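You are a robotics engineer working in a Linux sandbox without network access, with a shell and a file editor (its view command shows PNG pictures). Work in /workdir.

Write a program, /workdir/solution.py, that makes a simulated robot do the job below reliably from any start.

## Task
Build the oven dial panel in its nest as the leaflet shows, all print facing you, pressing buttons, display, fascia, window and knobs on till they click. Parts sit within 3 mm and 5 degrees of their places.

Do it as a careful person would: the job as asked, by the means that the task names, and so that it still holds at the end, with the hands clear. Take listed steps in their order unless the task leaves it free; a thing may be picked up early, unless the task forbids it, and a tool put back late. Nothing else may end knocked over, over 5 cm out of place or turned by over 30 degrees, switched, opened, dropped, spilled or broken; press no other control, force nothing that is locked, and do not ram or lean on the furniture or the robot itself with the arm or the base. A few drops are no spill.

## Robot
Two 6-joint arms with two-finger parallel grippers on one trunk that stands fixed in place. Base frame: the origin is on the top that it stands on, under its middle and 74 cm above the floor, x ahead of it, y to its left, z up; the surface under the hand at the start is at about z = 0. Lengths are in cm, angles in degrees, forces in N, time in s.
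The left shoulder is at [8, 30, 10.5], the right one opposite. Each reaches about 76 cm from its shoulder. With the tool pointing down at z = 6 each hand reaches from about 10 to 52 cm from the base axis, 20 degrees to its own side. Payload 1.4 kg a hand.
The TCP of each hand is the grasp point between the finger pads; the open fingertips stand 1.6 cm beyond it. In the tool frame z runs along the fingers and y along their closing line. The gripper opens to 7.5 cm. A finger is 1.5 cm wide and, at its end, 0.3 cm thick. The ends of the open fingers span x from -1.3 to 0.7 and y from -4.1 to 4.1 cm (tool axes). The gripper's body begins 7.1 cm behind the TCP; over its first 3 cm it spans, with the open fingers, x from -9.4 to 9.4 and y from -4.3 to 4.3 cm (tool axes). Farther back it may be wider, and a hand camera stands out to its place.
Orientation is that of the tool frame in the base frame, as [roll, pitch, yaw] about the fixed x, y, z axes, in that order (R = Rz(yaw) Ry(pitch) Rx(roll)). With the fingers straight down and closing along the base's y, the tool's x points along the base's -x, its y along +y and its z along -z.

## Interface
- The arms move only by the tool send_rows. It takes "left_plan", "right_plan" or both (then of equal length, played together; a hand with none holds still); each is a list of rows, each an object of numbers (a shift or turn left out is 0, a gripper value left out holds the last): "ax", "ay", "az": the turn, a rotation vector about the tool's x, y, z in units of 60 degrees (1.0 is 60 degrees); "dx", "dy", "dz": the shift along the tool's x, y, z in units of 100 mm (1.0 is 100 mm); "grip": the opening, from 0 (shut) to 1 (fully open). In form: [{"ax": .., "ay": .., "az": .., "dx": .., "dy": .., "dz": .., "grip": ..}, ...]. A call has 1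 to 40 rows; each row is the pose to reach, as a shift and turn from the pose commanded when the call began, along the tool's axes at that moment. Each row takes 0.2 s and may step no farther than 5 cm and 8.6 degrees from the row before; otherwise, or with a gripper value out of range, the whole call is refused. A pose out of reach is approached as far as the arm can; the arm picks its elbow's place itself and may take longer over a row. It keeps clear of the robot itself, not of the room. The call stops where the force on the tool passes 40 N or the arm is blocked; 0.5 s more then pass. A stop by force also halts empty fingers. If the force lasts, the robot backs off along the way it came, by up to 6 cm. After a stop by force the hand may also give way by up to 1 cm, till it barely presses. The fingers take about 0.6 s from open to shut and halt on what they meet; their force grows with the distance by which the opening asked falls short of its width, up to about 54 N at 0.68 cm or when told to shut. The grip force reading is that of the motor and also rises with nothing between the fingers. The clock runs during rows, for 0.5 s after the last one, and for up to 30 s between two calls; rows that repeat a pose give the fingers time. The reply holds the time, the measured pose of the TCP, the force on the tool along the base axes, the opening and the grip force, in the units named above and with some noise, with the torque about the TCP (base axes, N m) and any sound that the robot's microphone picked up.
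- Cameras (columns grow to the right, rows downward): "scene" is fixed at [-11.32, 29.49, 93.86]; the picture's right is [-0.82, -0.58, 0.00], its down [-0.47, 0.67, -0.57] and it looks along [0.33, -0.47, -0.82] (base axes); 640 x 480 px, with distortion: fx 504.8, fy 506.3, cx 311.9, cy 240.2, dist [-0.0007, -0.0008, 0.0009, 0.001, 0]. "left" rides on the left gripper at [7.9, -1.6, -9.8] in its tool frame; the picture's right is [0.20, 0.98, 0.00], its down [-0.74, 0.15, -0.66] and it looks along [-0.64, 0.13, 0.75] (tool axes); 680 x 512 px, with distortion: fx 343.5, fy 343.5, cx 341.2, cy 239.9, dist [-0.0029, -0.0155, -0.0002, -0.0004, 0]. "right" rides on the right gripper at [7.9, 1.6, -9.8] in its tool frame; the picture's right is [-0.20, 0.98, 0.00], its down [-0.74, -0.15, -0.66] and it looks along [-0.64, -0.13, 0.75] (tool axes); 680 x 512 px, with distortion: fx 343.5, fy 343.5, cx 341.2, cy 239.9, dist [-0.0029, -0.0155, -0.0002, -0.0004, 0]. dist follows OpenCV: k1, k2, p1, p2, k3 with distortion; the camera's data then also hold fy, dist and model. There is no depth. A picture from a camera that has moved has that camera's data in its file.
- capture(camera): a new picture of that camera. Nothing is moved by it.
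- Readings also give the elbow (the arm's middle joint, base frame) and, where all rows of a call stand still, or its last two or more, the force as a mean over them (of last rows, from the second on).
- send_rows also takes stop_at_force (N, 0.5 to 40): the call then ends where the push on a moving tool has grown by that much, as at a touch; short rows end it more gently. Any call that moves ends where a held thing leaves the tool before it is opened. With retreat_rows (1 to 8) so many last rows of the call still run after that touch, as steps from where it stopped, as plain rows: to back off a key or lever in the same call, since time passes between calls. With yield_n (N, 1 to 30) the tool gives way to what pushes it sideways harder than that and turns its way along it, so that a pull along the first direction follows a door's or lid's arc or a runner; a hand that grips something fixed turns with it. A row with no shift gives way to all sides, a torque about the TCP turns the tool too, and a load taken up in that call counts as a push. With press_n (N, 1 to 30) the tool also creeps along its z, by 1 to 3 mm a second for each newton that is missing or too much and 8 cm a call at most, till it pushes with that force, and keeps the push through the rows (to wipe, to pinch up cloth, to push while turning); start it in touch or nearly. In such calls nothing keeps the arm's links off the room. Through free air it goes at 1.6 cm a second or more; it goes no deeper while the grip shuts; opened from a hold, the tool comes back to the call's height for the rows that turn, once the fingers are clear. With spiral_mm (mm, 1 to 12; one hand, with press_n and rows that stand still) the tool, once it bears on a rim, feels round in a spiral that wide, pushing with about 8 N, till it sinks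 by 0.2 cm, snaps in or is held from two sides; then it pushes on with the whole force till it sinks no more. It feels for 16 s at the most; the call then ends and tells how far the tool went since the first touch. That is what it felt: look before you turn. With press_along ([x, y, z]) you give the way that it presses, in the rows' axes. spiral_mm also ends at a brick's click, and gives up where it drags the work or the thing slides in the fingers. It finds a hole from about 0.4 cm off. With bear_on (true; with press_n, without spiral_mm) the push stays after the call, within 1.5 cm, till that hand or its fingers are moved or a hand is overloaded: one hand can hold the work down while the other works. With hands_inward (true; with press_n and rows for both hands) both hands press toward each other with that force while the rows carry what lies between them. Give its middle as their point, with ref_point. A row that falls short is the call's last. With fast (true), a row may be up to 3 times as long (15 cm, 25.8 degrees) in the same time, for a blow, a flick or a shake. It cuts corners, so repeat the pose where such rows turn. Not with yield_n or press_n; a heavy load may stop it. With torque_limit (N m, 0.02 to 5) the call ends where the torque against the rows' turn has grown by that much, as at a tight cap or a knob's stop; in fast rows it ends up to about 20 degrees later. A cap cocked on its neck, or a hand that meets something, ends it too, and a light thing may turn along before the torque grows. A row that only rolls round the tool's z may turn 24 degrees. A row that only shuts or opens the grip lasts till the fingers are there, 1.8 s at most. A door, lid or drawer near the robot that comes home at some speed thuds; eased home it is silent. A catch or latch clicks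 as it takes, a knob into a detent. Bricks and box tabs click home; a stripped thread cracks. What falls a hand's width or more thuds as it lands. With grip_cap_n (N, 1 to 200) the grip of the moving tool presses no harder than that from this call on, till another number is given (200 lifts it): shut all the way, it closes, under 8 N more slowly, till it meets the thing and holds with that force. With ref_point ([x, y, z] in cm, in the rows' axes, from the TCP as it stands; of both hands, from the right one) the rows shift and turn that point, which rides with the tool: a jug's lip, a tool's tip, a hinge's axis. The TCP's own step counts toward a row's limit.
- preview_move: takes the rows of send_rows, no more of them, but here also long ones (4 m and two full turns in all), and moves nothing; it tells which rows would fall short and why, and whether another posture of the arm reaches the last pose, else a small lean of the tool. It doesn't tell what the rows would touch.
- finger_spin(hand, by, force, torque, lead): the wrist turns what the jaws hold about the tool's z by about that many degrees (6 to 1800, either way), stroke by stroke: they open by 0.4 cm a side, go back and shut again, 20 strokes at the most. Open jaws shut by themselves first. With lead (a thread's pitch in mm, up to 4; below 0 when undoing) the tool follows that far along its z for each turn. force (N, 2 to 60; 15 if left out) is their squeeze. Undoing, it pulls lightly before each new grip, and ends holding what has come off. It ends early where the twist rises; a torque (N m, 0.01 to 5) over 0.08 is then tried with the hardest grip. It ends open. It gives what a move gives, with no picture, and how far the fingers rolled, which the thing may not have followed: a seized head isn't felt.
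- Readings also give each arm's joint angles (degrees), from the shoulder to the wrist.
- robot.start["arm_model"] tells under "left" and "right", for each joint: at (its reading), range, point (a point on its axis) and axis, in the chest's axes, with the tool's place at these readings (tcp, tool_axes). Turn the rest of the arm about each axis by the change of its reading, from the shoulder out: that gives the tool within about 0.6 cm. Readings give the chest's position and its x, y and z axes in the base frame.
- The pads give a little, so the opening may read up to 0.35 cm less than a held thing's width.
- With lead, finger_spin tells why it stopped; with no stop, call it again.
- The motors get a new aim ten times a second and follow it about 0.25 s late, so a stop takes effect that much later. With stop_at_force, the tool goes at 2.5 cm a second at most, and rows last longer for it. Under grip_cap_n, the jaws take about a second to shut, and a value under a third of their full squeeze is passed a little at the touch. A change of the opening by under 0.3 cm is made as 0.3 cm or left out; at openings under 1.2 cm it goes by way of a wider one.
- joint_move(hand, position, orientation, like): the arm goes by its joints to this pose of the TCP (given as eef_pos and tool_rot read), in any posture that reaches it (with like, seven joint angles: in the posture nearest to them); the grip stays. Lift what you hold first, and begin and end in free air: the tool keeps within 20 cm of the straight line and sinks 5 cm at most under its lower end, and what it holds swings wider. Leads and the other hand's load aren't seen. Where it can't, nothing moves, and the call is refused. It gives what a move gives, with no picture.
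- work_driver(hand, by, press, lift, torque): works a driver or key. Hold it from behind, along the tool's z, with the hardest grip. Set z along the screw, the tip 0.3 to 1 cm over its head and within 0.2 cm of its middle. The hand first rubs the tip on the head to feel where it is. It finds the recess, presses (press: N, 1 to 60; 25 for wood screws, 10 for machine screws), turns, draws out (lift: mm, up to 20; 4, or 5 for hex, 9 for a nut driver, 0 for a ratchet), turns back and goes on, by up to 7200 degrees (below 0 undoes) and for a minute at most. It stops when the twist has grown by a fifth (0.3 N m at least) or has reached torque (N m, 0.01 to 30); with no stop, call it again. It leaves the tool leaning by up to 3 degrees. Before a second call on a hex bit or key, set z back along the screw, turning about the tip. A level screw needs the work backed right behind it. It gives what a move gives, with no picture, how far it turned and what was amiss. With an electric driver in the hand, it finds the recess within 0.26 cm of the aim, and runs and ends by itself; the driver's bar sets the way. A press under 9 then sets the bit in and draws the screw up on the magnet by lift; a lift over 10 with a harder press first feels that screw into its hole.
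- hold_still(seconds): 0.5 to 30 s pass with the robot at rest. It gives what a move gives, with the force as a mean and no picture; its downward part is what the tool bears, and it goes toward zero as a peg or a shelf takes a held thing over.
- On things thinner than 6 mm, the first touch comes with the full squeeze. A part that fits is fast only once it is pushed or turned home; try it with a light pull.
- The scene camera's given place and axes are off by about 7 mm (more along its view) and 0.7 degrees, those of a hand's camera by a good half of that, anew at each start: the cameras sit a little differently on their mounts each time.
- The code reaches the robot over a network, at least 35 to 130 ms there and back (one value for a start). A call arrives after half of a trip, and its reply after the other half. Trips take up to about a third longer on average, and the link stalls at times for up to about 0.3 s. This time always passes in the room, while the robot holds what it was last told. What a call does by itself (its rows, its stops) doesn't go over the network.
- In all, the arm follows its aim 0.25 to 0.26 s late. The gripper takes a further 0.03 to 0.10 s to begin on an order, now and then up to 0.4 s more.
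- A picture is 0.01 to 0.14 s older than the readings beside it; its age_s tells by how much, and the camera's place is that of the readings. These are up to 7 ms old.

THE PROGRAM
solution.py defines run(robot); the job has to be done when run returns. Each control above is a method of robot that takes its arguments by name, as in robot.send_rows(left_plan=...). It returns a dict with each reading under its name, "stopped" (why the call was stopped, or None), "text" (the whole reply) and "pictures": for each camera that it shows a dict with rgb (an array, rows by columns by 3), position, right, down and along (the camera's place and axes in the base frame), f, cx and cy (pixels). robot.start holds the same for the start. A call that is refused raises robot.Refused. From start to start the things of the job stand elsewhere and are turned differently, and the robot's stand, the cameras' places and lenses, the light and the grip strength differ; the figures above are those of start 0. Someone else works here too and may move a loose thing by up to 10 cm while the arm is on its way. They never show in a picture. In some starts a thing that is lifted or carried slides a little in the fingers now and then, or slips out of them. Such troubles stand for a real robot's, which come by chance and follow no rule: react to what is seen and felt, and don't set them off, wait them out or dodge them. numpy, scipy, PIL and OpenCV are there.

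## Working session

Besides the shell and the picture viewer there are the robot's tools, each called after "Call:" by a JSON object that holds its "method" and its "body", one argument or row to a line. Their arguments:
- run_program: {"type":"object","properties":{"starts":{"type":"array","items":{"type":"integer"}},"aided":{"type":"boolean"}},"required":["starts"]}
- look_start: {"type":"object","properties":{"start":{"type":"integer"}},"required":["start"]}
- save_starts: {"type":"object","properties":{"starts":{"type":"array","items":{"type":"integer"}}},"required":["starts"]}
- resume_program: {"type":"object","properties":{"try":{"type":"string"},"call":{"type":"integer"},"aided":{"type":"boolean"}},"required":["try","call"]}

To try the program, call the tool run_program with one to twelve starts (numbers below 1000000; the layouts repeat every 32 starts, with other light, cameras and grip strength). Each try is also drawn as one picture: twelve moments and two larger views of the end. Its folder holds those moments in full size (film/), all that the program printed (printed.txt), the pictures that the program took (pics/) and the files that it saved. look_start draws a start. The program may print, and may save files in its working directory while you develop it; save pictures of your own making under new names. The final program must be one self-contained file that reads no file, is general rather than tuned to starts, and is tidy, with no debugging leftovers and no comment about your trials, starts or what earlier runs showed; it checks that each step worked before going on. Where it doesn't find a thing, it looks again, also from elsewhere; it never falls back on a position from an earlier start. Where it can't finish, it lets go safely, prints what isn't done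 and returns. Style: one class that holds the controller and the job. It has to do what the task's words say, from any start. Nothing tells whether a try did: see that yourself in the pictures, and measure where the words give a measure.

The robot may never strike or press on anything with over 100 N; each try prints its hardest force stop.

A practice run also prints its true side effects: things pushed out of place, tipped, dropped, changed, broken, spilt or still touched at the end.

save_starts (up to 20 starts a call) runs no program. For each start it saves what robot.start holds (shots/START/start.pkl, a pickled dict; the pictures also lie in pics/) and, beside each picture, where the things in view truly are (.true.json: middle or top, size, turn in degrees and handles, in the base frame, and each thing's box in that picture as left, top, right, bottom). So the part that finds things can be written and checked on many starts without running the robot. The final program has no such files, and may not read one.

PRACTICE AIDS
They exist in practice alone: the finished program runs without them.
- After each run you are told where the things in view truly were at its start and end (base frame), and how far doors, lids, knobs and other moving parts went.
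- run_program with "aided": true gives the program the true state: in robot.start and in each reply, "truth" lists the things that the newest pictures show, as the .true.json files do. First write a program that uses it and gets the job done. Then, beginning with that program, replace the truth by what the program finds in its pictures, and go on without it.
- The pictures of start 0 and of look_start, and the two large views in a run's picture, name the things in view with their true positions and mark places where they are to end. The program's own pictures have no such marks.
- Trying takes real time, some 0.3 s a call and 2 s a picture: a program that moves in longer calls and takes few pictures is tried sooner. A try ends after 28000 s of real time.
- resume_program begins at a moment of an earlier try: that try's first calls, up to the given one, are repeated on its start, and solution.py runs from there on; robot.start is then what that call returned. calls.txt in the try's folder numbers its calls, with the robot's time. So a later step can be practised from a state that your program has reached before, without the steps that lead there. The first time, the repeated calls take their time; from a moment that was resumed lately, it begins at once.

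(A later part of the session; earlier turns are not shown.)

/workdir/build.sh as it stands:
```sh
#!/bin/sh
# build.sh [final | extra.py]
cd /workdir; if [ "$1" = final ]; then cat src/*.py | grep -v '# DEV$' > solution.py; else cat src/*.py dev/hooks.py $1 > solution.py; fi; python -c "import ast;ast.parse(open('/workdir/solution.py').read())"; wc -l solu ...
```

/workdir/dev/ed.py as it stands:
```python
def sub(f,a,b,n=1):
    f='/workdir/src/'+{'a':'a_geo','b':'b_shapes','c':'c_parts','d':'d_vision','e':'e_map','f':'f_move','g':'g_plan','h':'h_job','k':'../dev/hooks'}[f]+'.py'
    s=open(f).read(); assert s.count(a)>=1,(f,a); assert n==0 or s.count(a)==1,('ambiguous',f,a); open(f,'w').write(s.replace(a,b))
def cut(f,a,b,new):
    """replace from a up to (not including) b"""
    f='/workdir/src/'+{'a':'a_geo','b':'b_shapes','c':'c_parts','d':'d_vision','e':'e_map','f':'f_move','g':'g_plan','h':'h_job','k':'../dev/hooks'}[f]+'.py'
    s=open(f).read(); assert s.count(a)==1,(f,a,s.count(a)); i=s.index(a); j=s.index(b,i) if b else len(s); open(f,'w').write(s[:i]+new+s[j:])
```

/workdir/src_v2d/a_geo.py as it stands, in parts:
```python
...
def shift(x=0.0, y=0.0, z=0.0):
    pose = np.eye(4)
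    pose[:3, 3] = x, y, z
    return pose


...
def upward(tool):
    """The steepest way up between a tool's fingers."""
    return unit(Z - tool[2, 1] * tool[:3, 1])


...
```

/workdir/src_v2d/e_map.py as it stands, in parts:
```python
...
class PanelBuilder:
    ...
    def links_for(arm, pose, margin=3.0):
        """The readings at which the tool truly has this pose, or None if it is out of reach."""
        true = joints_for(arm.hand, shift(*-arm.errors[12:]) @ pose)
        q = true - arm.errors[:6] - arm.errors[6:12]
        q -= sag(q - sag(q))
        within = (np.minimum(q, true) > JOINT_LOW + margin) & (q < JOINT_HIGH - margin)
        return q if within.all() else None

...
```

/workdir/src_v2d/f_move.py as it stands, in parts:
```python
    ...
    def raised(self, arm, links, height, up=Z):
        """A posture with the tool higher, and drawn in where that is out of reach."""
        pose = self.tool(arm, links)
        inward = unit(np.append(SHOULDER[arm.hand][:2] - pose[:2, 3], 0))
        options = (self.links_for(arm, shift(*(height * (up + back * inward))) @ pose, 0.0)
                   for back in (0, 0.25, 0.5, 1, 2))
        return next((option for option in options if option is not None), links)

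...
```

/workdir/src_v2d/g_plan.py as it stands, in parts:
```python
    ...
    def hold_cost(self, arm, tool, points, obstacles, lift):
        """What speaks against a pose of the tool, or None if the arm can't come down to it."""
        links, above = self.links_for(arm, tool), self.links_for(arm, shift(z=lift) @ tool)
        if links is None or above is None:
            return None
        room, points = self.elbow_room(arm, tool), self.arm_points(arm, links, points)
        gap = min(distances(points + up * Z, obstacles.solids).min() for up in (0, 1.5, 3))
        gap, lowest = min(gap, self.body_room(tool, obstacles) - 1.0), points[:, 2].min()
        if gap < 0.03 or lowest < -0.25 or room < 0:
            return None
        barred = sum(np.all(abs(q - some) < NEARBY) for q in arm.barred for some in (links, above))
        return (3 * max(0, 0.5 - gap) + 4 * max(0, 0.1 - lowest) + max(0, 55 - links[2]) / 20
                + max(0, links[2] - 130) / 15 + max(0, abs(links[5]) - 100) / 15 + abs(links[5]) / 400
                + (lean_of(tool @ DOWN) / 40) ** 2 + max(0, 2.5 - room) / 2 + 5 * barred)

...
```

View /workdir/view/a.png

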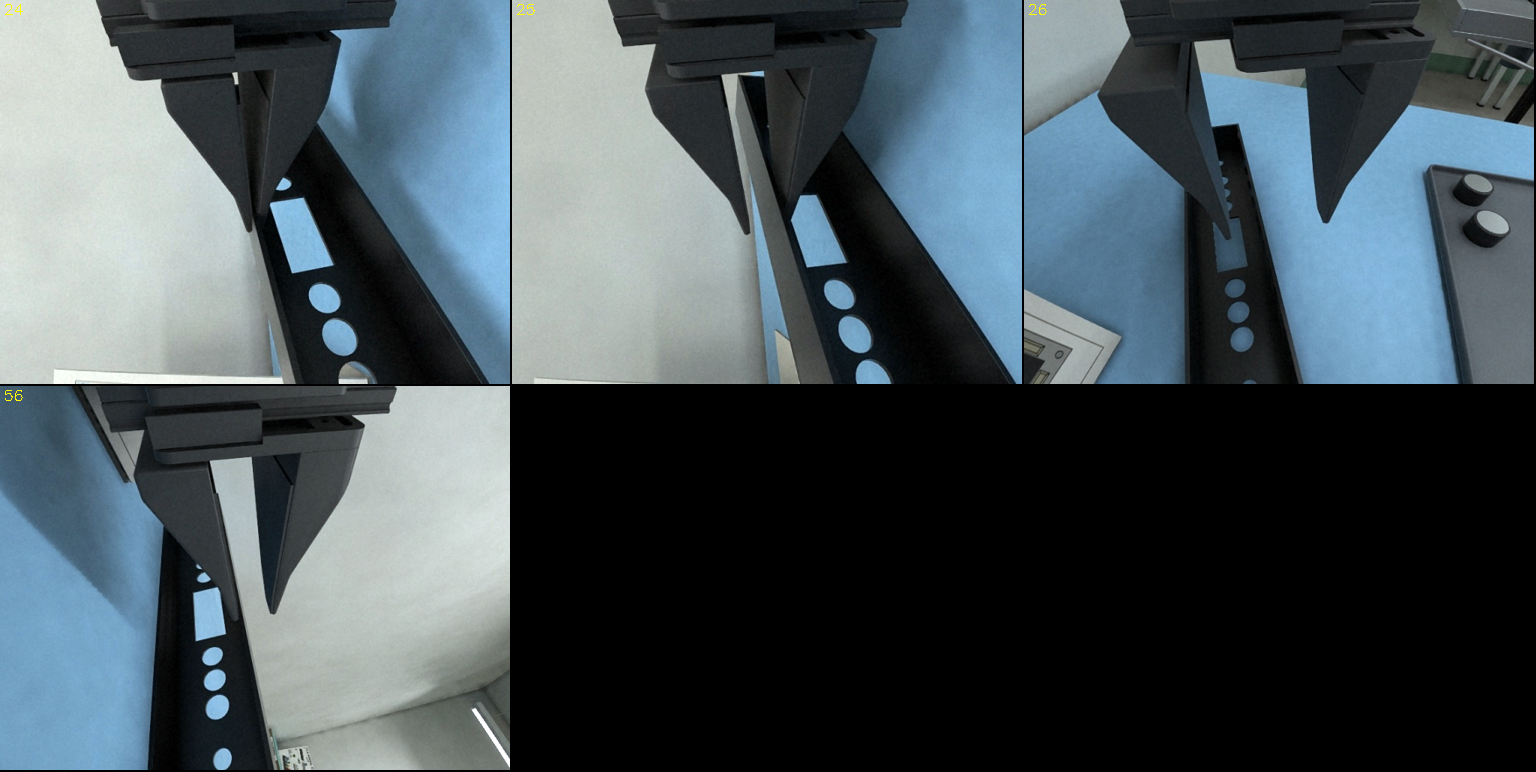

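```bash
cd /workdir/dev; cat > /tmp/e1.py <<'E'
from ed import *
sub('g', '''        """What speaks against a pose of the tool, or None if the arm can't come down to it."""
        links, above = self.links_for(arm, tool), self.links_for(arm, shift(z=lift) @ tool)
        if links is None or above is None:
            return None
''', '''        """What speaks against a pose of the tool, or None if the arm can't come down to it and draw out again."""
        links, above, out = (self.links_for(arm, shift(*(lift * way)) @ tool) for way in (0 * Z, Z, upward(tool)))
        if links is None or above is None or out is None:
            return None
''')
sub('f', '''        """A posture with the tool higher, and drawn in where that is out of reach."""''', '''        """A posture with the tool higher; where that is out of reach, drawn in or less high."""''')
sub('f', '''        options = (self.links_for(arm, shift(*(height * (up + back * inward))) @ pose, 0.0)
                   for back in (0, 0.25, 0.5, 1, 2))
''', '''        options = (self.links_for(arm, shift(*(share * height * (up + back * inward))) @ pose, 0.0)
                   for share, back in product((1, 0.6), (0, 0.25, 0.5, 1, 2)))
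''')
E
python - <<E
exec(open('/tmp/e1.py').read())
E
cd ..; ./build.sh; diff -r src src_v2d; cat dev/mock.py | head -60; cat dev/mock_fall.py | head -50
```

```text
1955 solution.py
diff -r src/f_move.py src_v2d/f_move.py
181c181
<         """A posture with the tool higher; where that is out of reach, drawn in or less high."""
---
>         """A posture with the tool higher, and drawn in where that is out of reach."""
184,185c184,185
<         options = (self.links_for(arm, shift(*(share * height * (up + back * inward))) @ pose, 0.0)
<                    for share, back in product((1, 0.6), (0, 0.25, 0.5, 1, 2)))
---
>         options = (self.links_for(arm, shift(*(height * (up + back * inward))) @ pose, 0.0)
>                    for back in (0, 0.25, 0.5, 1, 2))
diff -r src/g_plan.py src_v2d/g_plan.py
111,113c111,113
<         """What speaks against a pose of the tool, or None if the arm can't come down to it and draw out again."""
<         links, above, out = (self.links_for(arm, shift(*(lift * way)) @ tool) for way in (0 * Z, Z, upward(tool)))
<         if links is None or above is None or out is None:
---
>         """What speaks against a pose of the tool, or None if the arm can't come down to it."""
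>         links, above = self.links_for(arm, tool), self.links_for(arm, shift(z=lift) @ tool)
>         if links is None or above is None:
"""Dry run of the job with ideal vision: python mock.py STATE.pkl|start ..."""
import sys,os,pickle,time,zlib
os.makedirs('/tmp/mock',exist_ok=True); os.chdir('/tmp/mock')
exec(compile(open('/workdir/solution.py').read(),'/workdir/solution.py','exec'))
class Refused(Exception): pass
class Mock:
    Refused=Refused
    def __init__(s,pic): s.pic=pic; s.aim={}; s.q={}; s.open={'left':0,'right':0}; s.low=99
    def reply(s,text=''):
        r=dict(stopped=None,text=text,clock=0)
        for h in HANDS:
            T=tool_pose(h,s.q[h]); r[h+'_eef_pos']=T[:3,3]; r[h+'_tool_rot']=Rotation.from_matrix(T[:3,:3]).as_euler('xyz',True); r[h+'_gripper_width']=s.open[h]; r[h+'_wrist_force']=0; r[h+'_joint angles']=[0]*7
        return r
    def send_rows(s,**k):
        (key,plan),=k.items(); h=key[:-5]; prev=a=s.aim[h]; arm=s.b.arms[h=='right']
        for row in plan:
            T=a@to_pose(np.array([row[k]*v for k,v in zip(ROW_KEYS,ROW_UNITS)])); d=to_twist(inverse(prev)@T); prev=T
            assert np.linalg.norm(d[:3])<=5 and np.linalg.norm(d[3:])<=8.6,d
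            q=joints_for(h,T); assert q is not None; pl=PLAY+[0,.0165*np.hypot(*(joint_frames(h,q)[3][:2,3]-SHOULDER[h][:2])),0,0,0,0]; s.q[h]=np.clip(s.q[h],q-pl,q+pl)
        s.aim[h]=T; g=plan[-1]['grip']*7.5; names=[f.name for f in traceback.extract_stack()]
        if g>0 or not arm.held: s.open[h]=g
        if g==0 and 'take' in names and not arm.held: s.open[h]=s.width-.1
        return s.reply('heard: snap' if 'push' in names and s.b.steps[0].name not in('plate','spacer','board') else '')
    def capture(s,camera):
        p=dict(s.pic); arm=s.b.arms[camera=='right']; C=tool_pose(camera,s.q[camera])@arm.given_mount
        p.update(position=C[:3,3],right=C[:3,0],down=C[:3,1],along=C[:3,2]); return dict(pictures={camera:p})
P=PanelBuilder; FULL=os.environ.get('FULL')
def fake(pose): return Record(pose=pose,share=.9,count=99.,information=np.zeros((6,6)))
def patch():
    P.measure=lambda self,shot,t:True
    P.seek=lambda self,shot,t,pose,w,e:fake(inverse(self.camera(shot))@pose)
    P.accept=lambda self,shot,t,r:None; P.height_seen=lambda self,arm,t,step,turned:(setattr(t,"pose",self.seat_of(step)),0.0)[1]
    if not FULL: P.measure_held=lambda self,shot:None
    wrap('take',lambda self,t,pick:setattr(M,'width',pick.grip.width))
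def from_survey(s):
    L=pickle.load(open(f'/workdir/runs/010_start{s}/log.pkl','rb')); start=dict(L[0][3]); start['pictures']={'left':L[0][2],'right':L[1][2]}
    b=P(Record(start=start)); shots=[]; b.calls=0; b.surveying=True
    for tag,h,p,r,t in L:
        arm=b.arms[h=='right']; arm.opening=r[h+'_gripper_width']; arm.links=joints_for(h,read_tool(r,h))
        if tag=='start': b.find_mount(arm,p)
        elif tag!='open': shots.append(b.make_shot(arm,p))
    for th in b.things: b.find_leaflet(th,shots) if th.name=='leaflet' else b.find(th,shots)
    for arm in b.arms: arm.command=arm.joints=arm.links; arm.aim=tool_pose(arm.hand,arm.links); arm.grip=0
    b.calls=s; save(b); b.surveying=False
if __name__=='__main__':
    LOGF=open('pre.txt','w')
    for a in sys.argv[1:]:
        if a.isdigit() and not os.path.exists(f'state{a}.pkl'): from_survey(int(a))
    patch(); save=lambda s:None
    pic=pickle.load(open('/workdir/shots/0/start.pkl','rb'))['pictures']['left']
    for a in sys.argv[1:]:
        M=Mock(pic); b=P.__new__(P); load(b,f'state{a}.pkl' if a.isdigit() else a); M.start=dict(pictures=dict(left=0,right=0)); b.robot=c=Counting(M); c.b=M.b=b; b.calls=0; b.surveying=False
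        w=b.named["window"]; w.pose=w.pose@turn(Z,180*(yaw_of(w.pose)>0)) if w.pose is not None else None
        for arm in b.arms: M.aim[arm.hand]=arm.aim; M.q[arm.hand]=arm.joints
        b.find_mount=lambda *a:1; b.survey=b.clear_hands; T0=time.time(); tag=a if a.isdigit() else a.split('start')[1].split('/')[0]; LOGF=open(f'log{tag}.txt','w'); NOTES.clear(); REC.clear(); MAX_HITCHES=2
        try: b.build()
        except Exception as e: str(e)=="hitches" or print(traceback.format_exc()[-700:])
        L=open(f'log{tag}.txt').read().split('\n')
        print(tag,'calls',b.calls,'t %.0f'%(time.time()-T0),NOTES,'relays',[L[i-k].split()[1] for i,l in enumerate(L) if l.startswith('  set down') for k in [next(k for k in range(50) if L[i-k].startswith('  take '))]],'max cost',max(float(l.split('cost')[1].split()[0]) for l in L if l.startswith('  take ')),flush=True)
"""plan-only test of rescues: python mock_fall.py RUN name stance n"""
import sys,glob
exec(open('/workdir/dev/mock.py').read().split("if __name__")[0])
LOGF=open('pre.txt','w'); patch(); save=lambda s:None
pic=pickle.load(open('/workdir/shots/0/start.pkl','rb'))['pictures']['left']
def acc(self,shot,t,r):
    seen,st=settled(t.kind,t.pose)
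    if t.name!='board': t.pose=shift(*seen[:2,3],self.ground(*seen[:2,3]) if t.kind.length<10 else 0)@turn(Z,yaw_of(seen))@st
P.accept=acc
def state_for(run,name):
    L=open(f'/workdir/runs/{run}/log.txt').read().split('\n'); l=[l for l in L if l.startswith('STEP '+name)][-1 if name in('knob','spacer') else 0]; return f"/workdir/runs/{run}/state{l.split('call ')[1].split()[0]}.pkl"
name,k,n=sys.argv[1],int(sys.argv[2]),int(sys.argv[3])
for run in sys.argv[4:]:
  for i in range(n):
    rng=np.random.default_rng(i+100*k); M=Mock(pic); b=P.__new__(P); load(b,state_for(run,name)); M.start=dict(pictures=dict(left=0,right=0)); b.robot=c=Counting(M); c.b=M.b=b; b.calls=0; b.surveying=False
    for arm in b.arms: M.aim[arm.hand]=arm.aim; M.q[arm.hand]=arm.joints
    t=next(t for t in b.loose() if t.name==name); t.kind=FALLEN[name]; solids=b.obstacles(t)
    for _ in range(9999):
        g=shift(rng.uniform(15,45),b.nest.pose[1,3]+rng.uniform(-48,48))@turn(Z,rng.uniform(0,360))
        if distances(apply(g,b.outline_points(t.kind)*[1,1,0]+[0,0,.15]),[p[abs(p[:,2])<.9] for p in solids]).min()>0.5: break
    t.pose=g@t.kind.upsets[k]; STOP_AFTER=len(STEPS)-len(b.steps)+1
    b.find_mount=lambda *a:1; b.survey=b.clear_hands; T0=time.time(); tag=f'{name}{k}_{run[-2:]}_{i}'; LOGF=open(f'log{tag}.txt','w'); NOTES.clear(); REC.clear(); MAX_HITCHES=2
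    try: b.build()
    except Exception as e: str(e) in("hitches","stop") or print(traceback.format_exc()[-700:])
    L=open(f'log{tag}.txt').read().split('\n')
    print(tag,g[:2,3].round(),round(yaw_of(g)),'OK' if t.seat is not None or any('SEATED' in l for l in L) else 'FAIL','t %.0f'%(time.time()-T0),NOTES,'|',' '.join(l.split('tilt')[1].split('q')[0].replace(' ','').replace('cost',':') if l.startswith('  take') else '>'+l.split('lean')[1].split()[0] for l in L if l.startswith(('  take ','  set down'))),flush=True)
```

```bash
cd /workdir/dev; export OMP_NUM_THREADS=1 OPENBLAS_NUM_THREADS=1; sed -i 's/solids=b.obstacles(t)$/solids=b.obstacles(t).solids/' mock_fall.py; wc -w /tmp/states; (timeout 500 python mock.py $(cat /tmp/states | tr ' ' '\n' | head -14) > /tmp/m1.txt 2>&1 &) ; timeout 500 python mock_fall.py fascia 1 3 031_start121 031_start122 031_start124 2>&1 | cut -c1-200; sleep 20; cut -c1-160 /tmp/m1.txt
```

```text
30 /tmp/states
fascia1_21_0 [16. 70.] -145 OK t 7 [] | 0w0.2ONTO:0.1 >97 0w3.3ONTO:0.1 >25 0w5.8:0.1
fascia1_21_1 [43. 11.] -77 OK t 9 [] | 0w0.2ONTO:0.1 >97 0w3.3ONTO:0.1 >25 0w5.8:0.1
fascia1_21_2 [ 38. -16.] 72 OK t 11 [] | 0w0.2ONTO:0.1 >97 0w3.3ONTO:0.1 >25 0w5.8:0.2
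fascia1_22_0 [21. 31.] 103 OK t 13 [] | 0w0.2ONTO:0.5 >97 0w3.3ONTO:0.1 >25 15w5.8:0.4
fascia1_22_1 [22. 14.] -115 OK t 15 [] | 0w0.2ONTO:0.0 >97 20w3.3ONTO:0.8 >25 0w5.8:0.2
fascia1_22_2 [ 38. -56.] 72 OK t 11 [] | 0w0.2ONTO:0.2 >97 20w3.3ONTO:0.3 >25 15w5.8:0.2
fascia1_24_0 [21. 21.] 103 OK t 17 ['tight -1.3'] | 0w0.2ONTO:0.1 >97 0w3.3ONTO:0.1 >25 15w5.8:0.7
fascia1_24_1 [ 43. -39.] -77 OK t 8 [] | 0w0.2ONTO:0.2 >97 20w3.3ONTO:0.3 >25 0w5.8:0.1
fascia1_24_2 [31. 20.] -8 OK t 33 ['tight -0.9', 'tight -0.1'] | 0w0.2ONTO:0.0 >97 20w3.3ONTO:0.4 >25 15w5.8:0.2
100 calls 486 t 13 [] relays ['yellow', 'display', 'display', 'fascia', 'knob'] max cost 1.3
101 calls 417 t 9 [] relays ['board', 'window'] max cost 1.9
102 calls 435 t 11 [] relays ['board', 'display', 'fascia'] max cost 1.9
103 calls 486 t 14 [] relays ['display', 'board', 'yellow', 'fascia', 'knob'] max cost 1.8
104 calls 421 t 11 [] relays ['board', 'fascia'] max cost 1.3
105 calls 448 t 15 [] relays ['display', 'board', 'fascia'] max cost 1.6
106 calls 420 t 10 [] relays ['board', 'board'] max cost 0.9
107 calls 442 t 30 [] relays ['board', 'display', 'fascia'] max cost 1.2
96 calls 441 t 10 [] relays ['board', 'display', 'window'] max cost 1.9
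97 calls 469 t 17 [] relays ['yellow', 'display', 'fascia', 'knob'] max cost 1.8
```

```bash
cd /workdir; cp -r src src_v2e
```

```text
(no output)
```

Call:
{"method": "run_program", "body": {
  "starts": [130,131,132,133,134,135,136,137,138,139,140,142]
}}

```text
start 130: the program ran to its end; ended at 1219 s after 664 calls; force stops 0; side effects: none; picture: runs/034_start130/film.png
truly, at the start (base frame, cm): grey back plate middle [16.6, 50.6, 1.4], turned 136.0 degrees; dial board middle [43.0, 68.0, 1.9], turned 169.0 degrees; brass spacer middle [22.8, 1.0, 1.3], turned -69.0 degrees; brass spacer middle [24.1, -2.5, 1.3], turned -69.0 degrees; brass spacer middle [25.5, -6.1, 1.3], turned -69.0 degrees; brass spacer middle [26.8, -9.6, 1.3], turned -69.0 degrees; red button middle [22.2, -12.0, 1.3], turned -69.0 degrees; orange button middle [17.9, -0.8, 1.3], turned -69.0 degrees; yellow button middle [25.1, -19.5, 1.3], turned -69.0 degrees; white button middle [20.8, -8.3, 1.3], turned -69.0 degrees; blue button middle [23.6, -15.8, 1.3], turned -69.0 degrees; green button middle [19.3, -4.6, 1.3], turned -69.0 degrees; silver-topped knob middle [28.3, -13.4, 1.3], turned -69.0 degrees; silver-topped knob middle [30.0, -17.8, 1.3], turned -69.0 degrees; black fascia middle [50.9, -15.4, 1.7], turned -66.0 degrees; display window middle [40.0, 50.2, 1.4], turned -91.0 degrees
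truly, at the end (base frame, cm): grey back plate middle [28.5, 24.5, 2.2], turned -90.0 degrees; dial board middle [28.5, 24.4, 4.6], turned -90.0 degrees; red button middle [28.4, 32.1, 4.4], turned 68.0 degrees; orange button middle [28.4, 30.3, 4.4], turned -83.0 degrees; yellow button middle [28.4, 28.5, 4.4], turned 158.0 degrees; white button middle [28.5, 20.3, 4.4], turned 7.0 degrees; blue button middle [28.5, 18.5, 4.4], turned 18.0 degrees; green button middle [28.5, 16.7, 4.4], turned -82.0 degrees; silver-topped knob middle [28.4, 35.0, 5.9], turned 110.0 degrees; silver-topped knob middle [28.5, 13.8, 5.9], turned 21.0 degrees; digit display middle [28.5, 24.4, 3.8], turned -91.0 degrees; black fascia middle [28.5, 24.5, 3.3], turned -90.0 degrees; display window middle [28.5, 24.5, 5.2], turned -90.0 degrees; board rest middle [36.3, 54.8, 0.7], turned -92.0 degrees; leaflet middle [55.2, 29.3, 13.3], turned -88.0 degrees; panel parts tray middle [23.9, -9.2, 0.6], turned -69.0 degrees
slid green; H:there is no way to take the display; slid knob

start 131: the program ran to its end; ended at 907 s after 535 calls; force stops 0; side effects: none; picture: runs/034_start131/film.png
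truly, at the start (base frame, cm): grey back plate middle [27.7, 60.1, 1.4], turned 93.0 degrees; dial board middle [29.6, 36.0, 3.1], turned -144.0 degrees; brass spacer middle [15.5, 11.4, 1.3], turned -73.0 degrees; brass spacer middle [16.6, 7.7, 1.3], turned -73.0 degrees; brass spacer middle [17.7, 4.1, 1.3], turned -73.0 degrees; brass spacer middle [18.8, 0.5, 1.3], turned -73.0 degrees; red button middle [14.0, -1.6, 1.3], turned -73.0 degrees; orange button middle [10.5, 9.9, 1.3], turned -73.0 degrees; yellow button middle [16.3, -9.3, 1.3], turned -73.0 degrees; white button middle [12.9, 2.2, 1.3], turned -73.0 degrees; blue button middle [15.2, -5.5, 1.3], turned -73.0 degrees; green button middle [11.7, 6.0, 1.3], turned -73.0 degrees; silver-topped knob middle [20.0, -3.5, 1.3], turned -73.0 degrees; silver-topped knob middle [21.4, -8.0, 1.3], turned -73.0 degrees; digit display middle [9.8, 56.3, 0.6], turned -37.0 degrees; black fascia middle [40.6, -1.6, 1.7], turned -82.0 degrees
truly, at the end (base frame, cm): grey back plate middle [28.5, 24.5, 2.2], turned -90.0 degrees; dial board middle [28.4, 24.5, 4.6], turned -90.0 degrees; red button middle [28.5, 32.2, 4.4], turned 2.0 degrees; orange button middle [28.5, 30.4, 4.4], turned -87.0 degrees; yellow button middle [28.5, 28.6, 4.4], turned -87.0 degrees; white button middle [28.4, 20.4, 4.4], turned 2.0 degrees; blue button middle [28.4, 18.6, 4.4], turned -88.0 degrees; green button middle [28.4, 16.8, 4.4], turned -87.0 degrees; silver-topped knob middle [28.5, 35.1, 5.9], turned -13.0 degrees; silver-topped knob middle [28.4, 13.9, 5.9], turned -12.0 degrees; digit display middle [28.4, 24.5, 3.8], turned -90.0 degrees; black fascia middle [28.5, 24.5, 3.3], turned -90.0 degrees; display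 window middle [28.5, 24.5, 5.2], turned -89.0 degrees; board rest middle [39.5, 54.5, 0.7], turned -90.0 degrees; leaflet middle [60.0, 31.1, 13.3], turned -84.0 degrees

start 132: the program ran to its end; ended at 1195 s after 605 calls; force stops 0; side effects: none; picture: runs/034_start132/film.png
truly, at the start (base frame, cm): grey back plate middle [17.9, 48.2, 1.4], turned -110.0 degrees; dial board middle [35.2, 45.4, 3.1], turned -88.0 degrees; brass spacer middle [24.3, -8.0, 1.3], turned -83.0 degrees; brass spacer middle [24.8, -11.8, 1.3], turned -83.0 degrees; brass spacer middle [25.3, -15.5, 1.3], turned -83.0 degrees; brass spacer middle [25.8, -19.3, 1.3], turned -83.0 degrees; red button middle [20.7, -20.6, 1.3], turned -83.0 degrees; orange button middle [19.1, -8.7, 1.3], turned -83.0 degrees; white button middle [20.2, -16.6, 1.3], turned -83.0 degrees; green button middle [19.7, -12.6, 1.3], turned -83.0 degrees; silver-topped knob middle [26.3, -23.4, 1.3], turned -83.0 degrees; digit display middle [45.2, 55.6, 0.8], turned 170.0 degrees; black fascia middle [38.7, -14.5, 1.7], turned -90.0 degrees; display window middle [42.1, 41.1, 1.4], turned -88.0 degrees; board rest middle [38.2, 45.5, 0.7], turned -88.0 degrees; panel parts tray middle [23.0, -18.2, 0.6], turned -83.0 degrees
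truly, at the end (base frame, cm): grey back plate middle [28.5, 14.5, 2.2], turned -90.0 degrees; dial board middle [28.5, 14.5, 4.6], turned -90.0 degrees; red button middle [28.5, 22.2, 4.4], turned -128.0 degrees; orange button middle [28.5, 20.4, 4.4], turned -97.0 degrees; yellow button middle [28.5, 18.6, 4.4], turned -10.0 degrees; white button middle [28.5, 10.4, 4.4], turned -113.0 degrees; blue button middle [28.5, 8.6, 4.4], turned 81.0 degrees; green button middle [28.5, 6.8, 4.4], turned -159.0 degrees; silver-topped knob middle [28.5, 25.1, 5.9], turned 34.0 degrees; silver-topped knob middle [28.5, 3.9, 5.9], turned -84.0 degrees; digit display middle [28.5, 14.4, 3.8], turned -91.0 degrees; black fascia middle [28.5, 14.5, 3.3], turned -90.0 degrees; display window middle [28.5, 14.5, 5.2], turned -90.0 degrees; board rest middle [38.2, 45.5, 0.7], turned -88.0 degrees; panel parts tray middle [23.0, -18.2, 0.6], turned -83.0 degrees
slid spacer

start 133: the program ran to its end; ended at 1106 s after 596 calls; force stops 0; side effects: none; picture: runs/034_start133/film.png
truly, at the start (base frame, cm): grey back plate middle [21.2, 12.9, 1.4], turned 63.0 degrees; dial board middle [46.9, 24.9, 1.9], turned -65.0 degrees; brass spacer middle [30.6, -41.4, 1.3], turned -89.0 degrees; brass spacer middle [30.7, -45.2, 1.3], turned -89.0 degrees; brass spacer middle [30.8, -49.0, 1.3], turned -89.0 degrees; brass spacer middle [30.9, -52.8, 1.3], turned -89.0 degrees; red button middle [25.7, -53.6, 1.3], turned -89.0 degrees; orange button middle [25.4, -41.6, 1.3], turned -89.0 degrees; yellow button middle [25.9, -61.6, 1.3], turned -89.0 degrees; white button middle [25.6, -49.6, 1.3], turned -89.0 degrees; blue button middle [25.8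, -57.6, 1.3], turned -89.0 degrees; green button middle [25.5, -45.6, 1.3], turned -89.0 degrees; silver-topped knob middle [31.0, -56.9, 1.3], turned -89.0 degrees; silver-topped knob middle [31.1, -61.6, 1.3], turned -89.0 degrees; digit display middle [40.8, -19.5, 0.6], turned 69.0 degrees; black fascia middle [41.6, -47.3, 1.7], turned -87.0 degrees
truly, at the end (base frame, cm): grey back plate middle [28.5, -20.5, 2.2], turned -90.0 degrees; orange button middle [28.5, -14.5, 4.4], turned 49.0 degrees; yellow button middle [28.5, -16.3, 4.4], turned 62.0 degrees; white button middle [28.5, -24.5, 4.4], turned -43.0 degrees; blue button middle [28.5, -26.3, 4.4], turned -118.0 degrees; green button middle [28.5, -28.1, 4.4], turned -133.0 degrees; silver-topped knob middle [28.5, -31.0, 5.9], turned -28.0 degrees; digit display middle [28.5, -20.5, 3.8], turned -90.0 degrees; black fascia middle [28.5, -20.5, 3.3], turned -90.0 degrees; display window middle [28.5, -20.5, 5.2], turned -90.0 degrees; panel parts tray middle [28.3, -51.5, 0.6], turned -89.0 degrees; board rest middle [38.6, 13.5, 0.7], turned -95.0 degrees
H:the spacer isn't where it was

start 134: the program ran to its end; ended at 1120 s after 627 calls; force stops 0; side effects: none; picture: runs/034_start134/film.png
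truly, at the start (base frame, cm): grey back plate middle [21.8, 10.4, 1.4], turned -70.0 degrees; dial board middle [23.9, -19.1, 2.7], turned -155.0 degrees; brass spacer middle [20.3, -47.3, 1.3], turned -93.0 degrees; brass spacer middle [20.1, -51.1, 1.3], turned -93.0 degrees; brass spacer middle [19.9, -54.9, 1.3], turned -93.0 degrees; brass spacer middle [19.7, -58.6, 1.3], turned -93.0 degrees; red button middle [14.5, -59.0, 1.3], turned -93.0 degrees; orange button middle [15.1, -47.0, 1.3], turned -93.0 degrees; yellow button middle [14.1, -67.0, 1.3], turned -93.0 degrees; white button middle [14.7, -55.0, 1.3], turned -93.0 degrees; blue button middle [14.3, -63.0, 1.3], turned -93.0 degrees; green button middle [14.9, -51.0, 1.3], turned -93.0 degrees; silver-topped knob middle [19.5, -62.7, 1.3], turned -93.0 degrees; silver-topped knob middle [19.3, -67.4, 1.3], turned -93.0 degrees; digit display middle [62.8, 7.7, 0.6], turned 121.0 degrees; black fascia middle [46.3, -66.1, 1.7], turned -140.0 degrees
truly, at the end (base frame, cm): grey back plate middle [28.5, -25.5, 2.2], turned -90.0 degrees; dial board middle [28.4, -25.5, 4.6], turned -90.0 degrees; brass spacer middle [29.8, -15.5, 2.0], turned -30.0 degrees; red button middle [28.4, -17.8, 4.4], turned -16.0 degrees; orange button middle [28.4, -19.6, 4.4], turned 58.0 degrees; white button middle [28.4, -29.6, 4.4], turned -16.0 degrees; blue button middle [28.4, -31.4, 4.4], turned -106.0 degrees; green button middle [28.4, -33.2, 4.4], turned -106.0 degrees; silver-topped knob middle [28.4, -36.1, 5.9], turned -17.0 degrees; silver-topped knob middle [28.4, -14.9, 5.9], turned -18.0 degrees; digit display middle [28.4, -25.5, 3.8], turned -90.0 degrees; black fascia middle [28.5, -25.5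, 3.3], turned -90.0 degrees; display window middle [28.5, -25.5, 5.2], turned -90.0 degrees; panel parts tray middle [17.2, -57.1, 0.6], turned -93.0 degrees; pink parts rack middle [30.0, 67.5, 0.8], turned -90.0 degrees; leaflet middle [59.7, -22.2, 13.3], turned -98.0 degrees
H:the spacer isn't where it was

start 135: the program ran to its end; ended at 3771 s after 2553 calls; force stops 0; side effects: kd blue is still touched; kd green is still touched; picture: runs/034_start135/film.png
truly, at the start (base frame, cm): grey back plate middle [18.2, 45.6, 1.4], turned -77.0 degrees; dial board middle [21.8, 15.7, 2.3], turned 133.0 degrees; brass spacer middle [25.0, -10.4, 1.3], turned -90.0 degrees; brass spacer middle [25.0, -14.2, 1.3], turned -90.0 degrees; brass spacer middle [24.9, -18.0, 1.3], turned -90.0 degrees; brass spacer middle [24.9, -21.8, 1.3], turned -90.0 degrees; red button middle [19.7, -22.4, 1.3], turned -90.0 degrees; orange button middle [19.8, -10.4, 1.3], turned -90.0 degrees; yellow button middle [19.7, -30.4, 1.3], turned -90.0 degrees; white button middle [19.7, -18.4, 1.3], turned -90.0 degrees; blue button middle [19.7, -26.4, 1.3], turned -90.0 degrees; green button middle [19.8, -14.4, 1.3], turned -90.0 degrees; silver-topped knob middle [24.9, -25.9, 1.3], turned -90.0 degrees; silver-topped knob middle [24.9, -30.6, 1.3], turned -90.0 degrees; digit display middle [30.9, 31.6, 0.8], turned 85.0 degrees; black fascia middle [47.7, -26.0, 1.7], turned -69.0 degrees
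truly, at the end (base frame, cm): grey back plate middle [28.5, 14.5, 2.2], turned -90.0 degrees; dial board middle [19.7, -49.9, 21.7], turned 52.0 degrees; brass spacer middle [30.0, 4.4, 2.0], turned -20.0 degrees; brass spacer middle [27.1, 4.4, 2.0], turned -103.0 degrees; red button middle [15.0, -56.0, 21.6], turned 8.0 degrees; orange button middle [16.2, -54.6, 21.6], turned 38.0 degrees; yellow button middle [17.3, -53.1, 21.6], turned 128.0 degrees; white button middle [22.3, -46.7, 21.5], turned -71.0 degrees; blue button middle [23.4, -45.3, 21.5], turned -141.0 degrees; green button middle [27.8, 6.8, 6.2], turned -124.0 degrees; silver-topped knob middle [24.9, -25.9, 1.3], turned -90.0 degrees; silver-topped knob middle [24.9, -30.6, 1.3], turned -90.0 degrees; digit display middle [40.4, 29.8, 0.6], turned 0.0 degrees; black fascia middle [47.7, -26.0, 1.7], turned -69.0 degrees; display window middle [43.5, 40.8, 1.4], turned -91.0 degrees; panel parts tray middle [22.3, -20.4, 0.6], turned -90.0 degrees
FAILED RuntimeError('hitches') 6 left
replan display; H:the green doesn't go in; H:the green doesn't go in; H:the green doesn't go in; H:the green doesn't go in; H:the green doesn't go in; H:the arm met something: left hand out of reach, approached as; H:the green doesn't go in

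start 136: the program ran to its end; ended at 1123 s after 603 calls; force stops 0; side effects: none; picture: runs/034_start136/film.png
truly, at the start (base frame, cm): grey back plate middle [15.6, 56.1, 1.4], turned 132.0 degrees; dial board middle [26.6, 32.8, 2.9], turned 15.0 degrees; brass spacer middle [30.9, 3.6, 1.3], turned -92.0 degrees; brass spacer middle [30.7, -0.2, 1.3], turned -92.0 degrees; brass spacer middle [30.6, -4.0, 1.3], turned -92.0 degrees; brass spacer middle [30.4, -7.8, 1.3], turned -92.0 degrees; red button middle [25.2, -8.2, 1.3], turned -92.0 degrees; orange button middle [25.7, 3.8, 1.3], turned -92.0 degrees; yellow button middle [24.9, -16.2, 1.3], turned -92.0 degrees; white button middle [25.4, -4.2, 1.3], turned -92.0 degrees; blue button middle [25.1, -12.2, 1.3], turned -92.0 degrees; green button middle [25.5, -0.2, 1.3], turned -92.0 degrees; silver-topped knob middle [30.3, -11.9, 1.3], turned -92.0 degrees; silver-topped knob middle [30.1, -16.6, 1.3], turned -92.0 degrees; black fascia middle [40.4, -10.0, 1.7], turned -93.0 degrees; display window middle [43.3, 50.0, 1.4], turned -90.0 degrees
truly, at the end (base frame, cm): grey back plate middle [28.5, 24.5, 2.2], turned -90.0 degrees; dial board middle [28.5, 24.6, 4.6], turned -90.0 degrees; white button middle [28.5, 20.5, 4.4], turned -32.0 degrees; blue button middle [28.5, 18.7, 4.4], turned 163.0 degrees; green button middle [28.4, 16.9, 4.4], turned -122.0 degrees; silver-topped knob middle [28.5, 35.2, 5.9], turned 74.0 degrees; silver-topped knob middle [28.4, 14.0, 5.9], turned -2.0 degrees; digit display middle [28.5, 24.6, 3.8], turned -90.0 degrees; black fascia middle [28.5, 24.5, 3.3], turned -90.0 degrees; display window middle [28.5, 24.5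, 5.2], turned -90.0 degrees; board rest middle [39.5, 54.5, 0.7], turned -90.0 degrees; leaflet middle [60.2, 24.4, 13.3], turned -96.0 degrees
replan plate; slid green

start 137: the program ran to its end; ended at 1059 s after 596 calls; force stops 0; side effects: none; picture: runs/034_start137/film.png
truly, at the start (base frame, cm): grey back plate middle [10.9, 50.7, 1.4], turned 116.0 degrees; dial board middle [50.3, 59.6, 1.7], turned 88.0 degrees; brass spacer middle [28.3, -0.2, 1.3], turned -102.0 degrees; brass spacer middle [27.6, -4.0, 1.3], turned -102.0 degrees; brass spacer middle [26.8, -7.7, 1.3], turned -102.0 degrees; brass spacer middle [26.0, -11.4, 1.3], turned -102.0 degrees; red button middle [20.8, -11.0, 1.3], turned -102.0 degrees; orange button middle [23.2, 0.8, 1.3], turned -102.0 degrees; yellow button middle [19.2, -18.8, 1.3], turned -102.0 degrees; white button middle [21.6, -7.0, 1.3], turned -102.0 degrees; blue button middle [20.0, -14.9, 1.3], turned -102.0 degrees; green button middle [22.4, -3.1, 1.3], turned -102.0 degrees; silver-topped knob middle [25.2, -15.4, 1.3], turned -102.0 degrees; silver-topped knob middle [24.3, -20.0, 1.3], turned -102.0 degrees; digit display middle [35.2, 36.6, 0.8], turned 18.0 degrees; black fascia middle [52.2, -8.5, 1.7], turned 163.0 degrees
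truly, at the end (base frame, cm): grey back plate middle [28.5, 24.5, 2.2], turned -90.0 degrees; dial board middle [28.5, 24.5, 4.6], turned -90.0 degrees; red button middle [28.5, 32.2, 4.4], turned -27.0 degrees; orange button middle [28.5, 30.4, 4.4], turned -133.0 degrees; yellow button middle [28.5, 28.6, 4.4], turned 138.0 degrees; white button middle [28.5, 20.4, 4.4], turned -26.0 degrees; blue button middle [28.5, 18.6, 4.4], turned 152.0 degrees; green button middle [28.5, 16.8, 4.4], turned -117.0 degrees; silver-topped knob middle [28.5, 35.1, 5.9], turned 79.0 degrees; silver-topped knob middle [28.5, 13.9, 5.9], turned 123.0 degrees; digit display middle [28.5, 24.5, 3.8], turned -90.0 degrees; black fascia middle [28.5, 24.5, 3.3], turned -90.0 degrees; display window middle [28.5, 24.5, 5.2], turned -90.0 degrees; board rest middle [35.5, 57.8, 0.7], turned -82.0 degrees; panel parts tray middle [23.8, -9.5, 0.6], turned -102.0 degrees; leaflet middle [56.7, 22.8, 13.3], turned -91.0 degrees

start 138: the program ran to its end; ended at 1160 s after 643 calls; force stops 0; side effects: none; picture: runs/034_start138/film.png
truly, at the start (base frame, cm): grey back plate middle [21.1, 11.5, 1.4], turned -103.0 degrees; dial board middle [34.6, 12.3, 3.1], turned -92.0 degrees; brass spacer middle [22.0, -41.2, 1.3], turned -70.0 degrees; brass spacer middle [23.3, -44.7, 1.3], turned -70.0 degrees; brass spacer middle [24.6, -48.3, 1.3], turned -70.0 degrees; brass spacer middle [25.9, -51.9, 1.3], turned -70.0 degrees; red button middle [21.3, -54.2, 1.3], turned -70.0 degrees; orange button middle [17.1, -43.0, 1.3], turned -70.0 degrees; yellow button middle [24.1, -61.7, 1.3], turned -70.0 degrees; white button middle [19.9, -50.5, 1.3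], turned -70.0 degrees; blue button middle [22.7, -58.0, 1.3], turned -70.0 degrees; green button middle [18.5, -46.7, 1.3], turned -70.0 degrees; silver-topped knob middle [27.4, -55.7, 1.3], turned -70.0 degrees; silver-topped knob middle [29.0, -60.1, 1.3], turned -70.0 degrees; digit display middle [43.2, -15.7, 0.6], turned -130.0 degrees; black fascia middle [42.6, -49.9, 1.7], turned -102.0 degrees
truly, at the end (base frame, cm): grey back plate middle [28.5, -15.5, 2.2], turned -90.0 degrees; dial board middle [28.4, -15.6, 4.6], turned -90.0 degrees; brass spacer middle [27.0, -25.6, 2.0], turned -27.0 degrees; brass spacer middle [29.8, -25.6, 2.0], turned -22.0 degrees; red button middle [28.4, -7.9, 4.4], turned 80.0 degrees; orange button middle [28.4, -9.7, 4.4], turned 65.0 degrees; yellow button middle [28.4, -11.5, 4.4], turned 80.0 degrees; white button middle [28.4, -19.7, 4.4], turned -10.0 degrees; blue button middle [28.4, -21.5, 4.4], turned 79.0 degrees; green button middle [28.4, -23.3, 4.4], turned -98.0 degrees; silver-topped knob middle [28.4, -5.0, 5.9], turned 66.0 degrees; silver-topped knob middle [28.4, -26.2, 5.9], turned -10.0 degrees; digit display middle [28.4, -15.6, 3.8], turned -90.0 degrees; black fascia middle [28.5, -15.5, 3.3], turned -90.0 degrees; display window middle [28.5, -15.5, 5.2], turned -89.0 degrees; panel parts tray middle [23.0, -51.5, 0.6], turned -70.0 degrees
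replan board; slid spacer; H:the spacer isn't where it was

start 139: the program ran to its end; ended at 1248 s after 694 calls; force stops 0; side effects: none; picture: runs/034_start139/film.png
truly, at the start (base frame, cm): grey back plate middle [14.5, 57.1, 1.4], turned 79.0 degrees; dial board middle [27.4, 36.4, 3.1], turned -177.0 degrees; brass spacer middle [26.9, 1.4, 1.3], turned -119.0 degrees; brass spacer middle [25.0, -1.9, 1.3], turned -119.0 degrees; brass spacer middle [23.2, -5.2, 1.3], turned -119.0 degrees; brass spacer middle [21.3, -8.5, 1.3], turned -119.0 degrees; red button middle [16.5, -6.5, 1.3], turned -119.0 degrees; orange button middle [22.3, 3.9, 1.3], turned -119.0 degrees; yellow button middle [12.6, -13.5, 1.3], turned -119.0 degrees; white button middle [18.4, -3.0, 1.3], turned -119.0 degrees; blue button middle [14.5, -10.0, 1.3], turned -119.0 degrees; green button middle [20.4, 0.5, 1.3], turned -119.0 degrees; silver-topped knob middle [19.3, -12.1, 1.3], turned -119.0 degrees; silver-topped knob middle [17.0, -16.2, 1.3], turned -119.0 degrees; digit display middle [39.5, 60.7, 0.8], turned 90.0 degrees; black fascia middle [47.7, -9.6, 1.7], turned 3.0 degrees
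truly, at the end (base frame, cm): grey back plate middle [28.5, 24.5, 2.2], turned -90.0 degrees; dial board middle [28.5, 24.5, 4.6], turned -90.0 degrees; red button middle [28.5, 32.2, 4.4], turned -45.0 degrees; orange button middle [28.5, 30.4, 4.4], turned -150.0 degrees; yellow button middle [28.5, 28.6, 4.4], turned 149.0 degrees; white button middle [28.5, 20.4, 4.4], turned -42.0 degrees; blue button middle [28.5, 18.6, 4.4], turned -179.0 degrees; green button middle [28.5, 16.8, 4.4], turned -148.0 degrees; silver-topped knob middle [28.5, 35.1, 5.9], turned -43.0 degrees; silver-topped knob middle [28.5, 13.9, 5.9], turned -134.0 degrees; digit display middle [28.5, 24.5, 3.8], turned -90.0 degrees; black fascia middle [28.5, 24.5, 3.3], turned -90.0 degrees; display window middle [28.5, 24.5, 5.2], turned -90.0 degrees; board rest middle [32.7, 52.5, 0.7], turned -94.0 degrees; leaflet middle [58.6, 23.7, 13.3], turned -87.0 degrees
H:the board isn't where it was; slid display

start 140: the program ran to its end; ended at 1132 s after 615 calls; force stops 0; side effects: none; picture: runs/034_start140/film.png
truly, at the start (base frame, cm): grey back plate middle [19.4, 62.0, 1.4], turned 97.0 degrees; dial board middle [32.0, 33.5, 3.0], turned -171.0 degrees; brass spacer middle [23.1, 2.7, 1.3], turned -101.0 degrees; brass spacer middle [22.4, -1.0, 1.3], turned -101.0 degrees; brass spacer middle [21.7, -4.7, 1.3], turned -101.0 degrees; brass spacer middle [20.9, -8.5, 1.3], turned -101.0 degrees; red button middle [15.7, -8.0, 1.3], turned -101.0 degrees; orange button middle [18.0, 3.7, 1.3], turned -101.0 degrees; yellow button middle [14.1, -15.9, 1.3], turned -101.0 degrees; white button middle [16.5, -4.1, 1.3], turned -101.0 degrees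; blue button middle [14.9, -11.9, 1.3], turned -101.0 degrees; green button middle [17.3, -0.2, 1.3], turned -101.0 degrees; silver-topped knob middle [20.1, -12.5, 1.3], turned -101.0 degrees; silver-topped knob middle [19.2, -17.1, 1.3], turned -101.0 degrees; digit display middle [27.3, 61.6, 0.6], turned -118.0 degrees; black fascia middle [52.0, -8.8, 1.7], turned 13.0 degrees
truly, at the end (base frame, cm): grey back plate middle [28.5, 24.5, 2.2], turned -90.0 degrees; dial board middle [28.4, 24.5, 4.6], turned -90.0 degrees; red button middle [28.5, 32.2, 4.4], turned -28.0 degrees; orange button middle [28.5, 30.4, 4.4], turned -131.0 degrees; yellow button middle [28.5, 28.6, 4.4], turned 153.0 degrees; white button middle [28.4, 20.4, 4.4], turned -27.0 degrees; blue button middle [28.4, 18.6, 4.4], turned -162.0 degrees; green button middle [28.4, 16.8, 4.4], turned -118.0 degrees; silver-topped knob middle [28.5, 35.1, 5.9], turned -86.0 degrees; silver-topped knob middle [28.4, 13.9, 5.9], turned -131.0 degrees; digit display middle [28.4, 24.5, 3.8], turned -90.0 degrees; black fascia middle [28.5, 24.5, 3.3], turned -90.0 degrees; display window middle [28.5, 24.5, 5.2], turned -90.0 degrees; board rest middle [38.6, 59.0, 0.7], turned -92.0 degrees; leaflet middle [59.3, 28.8, 13.3], turned -85.0 degrees; panel parts tray middle [18.6, -6.6, 0.6], turned -101.0 degrees
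slid knob

start 142: the program ran to its end; ended at 994 s after 556 calls; force stops 0; side effects: none; picture: runs/034_start142/film.png
truly, at the start (base frame, cm): grey back plate middle [16.1, 7.2, 1.4], turned 90.0 degrees; dial board middle [31.3, 14.8, 1.9], turned 72.0 degrees; brass spacer middle [27.3, -46.4, 1.3], turned -88.0 degrees; brass spacer middle [27.4, -50.2, 1.3], turned -88.0 degrees; brass spacer middle [27.5, -54.0, 1.3], turned -88.0 degrees; brass spacer middle [27.6, -57.8, 1.3], turned -88.0 degrees; red button middle [22.4, -58.6, 1.3], turned -88.0 degrees; orange button middle [22.1, -46.6, 1.3], turned -88.0 degrees; yellow button middle [22.6, -66.6, 1.3], turned -88.0 degrees; white button middle [22.3, -54.6, 1.3], turned -88.0 degrees; blue button middle [22.5, -62.6, 1.3], turned -88.0 degrees; green button middle [22.2, -50.6, 1.3], turned -88.0 degrees; silver-topped knob middle [27.7, -61.9, 1.3], turned -88.0 degrees; silver-topped knob middle [27.8, -66.6, 1.3], turned -88.0 degrees; digit display middle [11.7, -13.6, 0.6], turned 161.0 degrees; black fascia middle [16.6, -78.3, 1.7], turned -2.0 degrees
truly, at the end (base frame, cm): grey back plate middle [28.5, -25.5, 2.2], turned -90.0 degrees; orange button middle [28.4, -19.6, 4.4], turned 47.0 degrees; white button middle [28.4, -29.6, 4.4], turned -30.0 degrees; blue button middle [28.4, -31.4, 4.4], turned -119.0 degrees; green button middle [28.4, -33.2, 4.4], turned -134.0 degrees; silver-topped knob middle [28.4, -36.1, 5.9], turned -28.0 degrees; silver-topped knob middle [28.4, -14.9, 5.9], turned -29.0 degrees; black fascia middle [28.5, -25.5, 3.3], turned -90.0 degrees; display window middle [28.5, -25.5, 5.2], turned -90.0 degrees;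 panel parts tray middle [25.0, -56.5, 0.6], turned -88.0 degrees; pink parts rack middle [30.0, 67.5, 0.8], turned -90.0 degrees; leaflet middle [49.1, -27.2, 13.3], turned -93.0 degrees
slid knob
```

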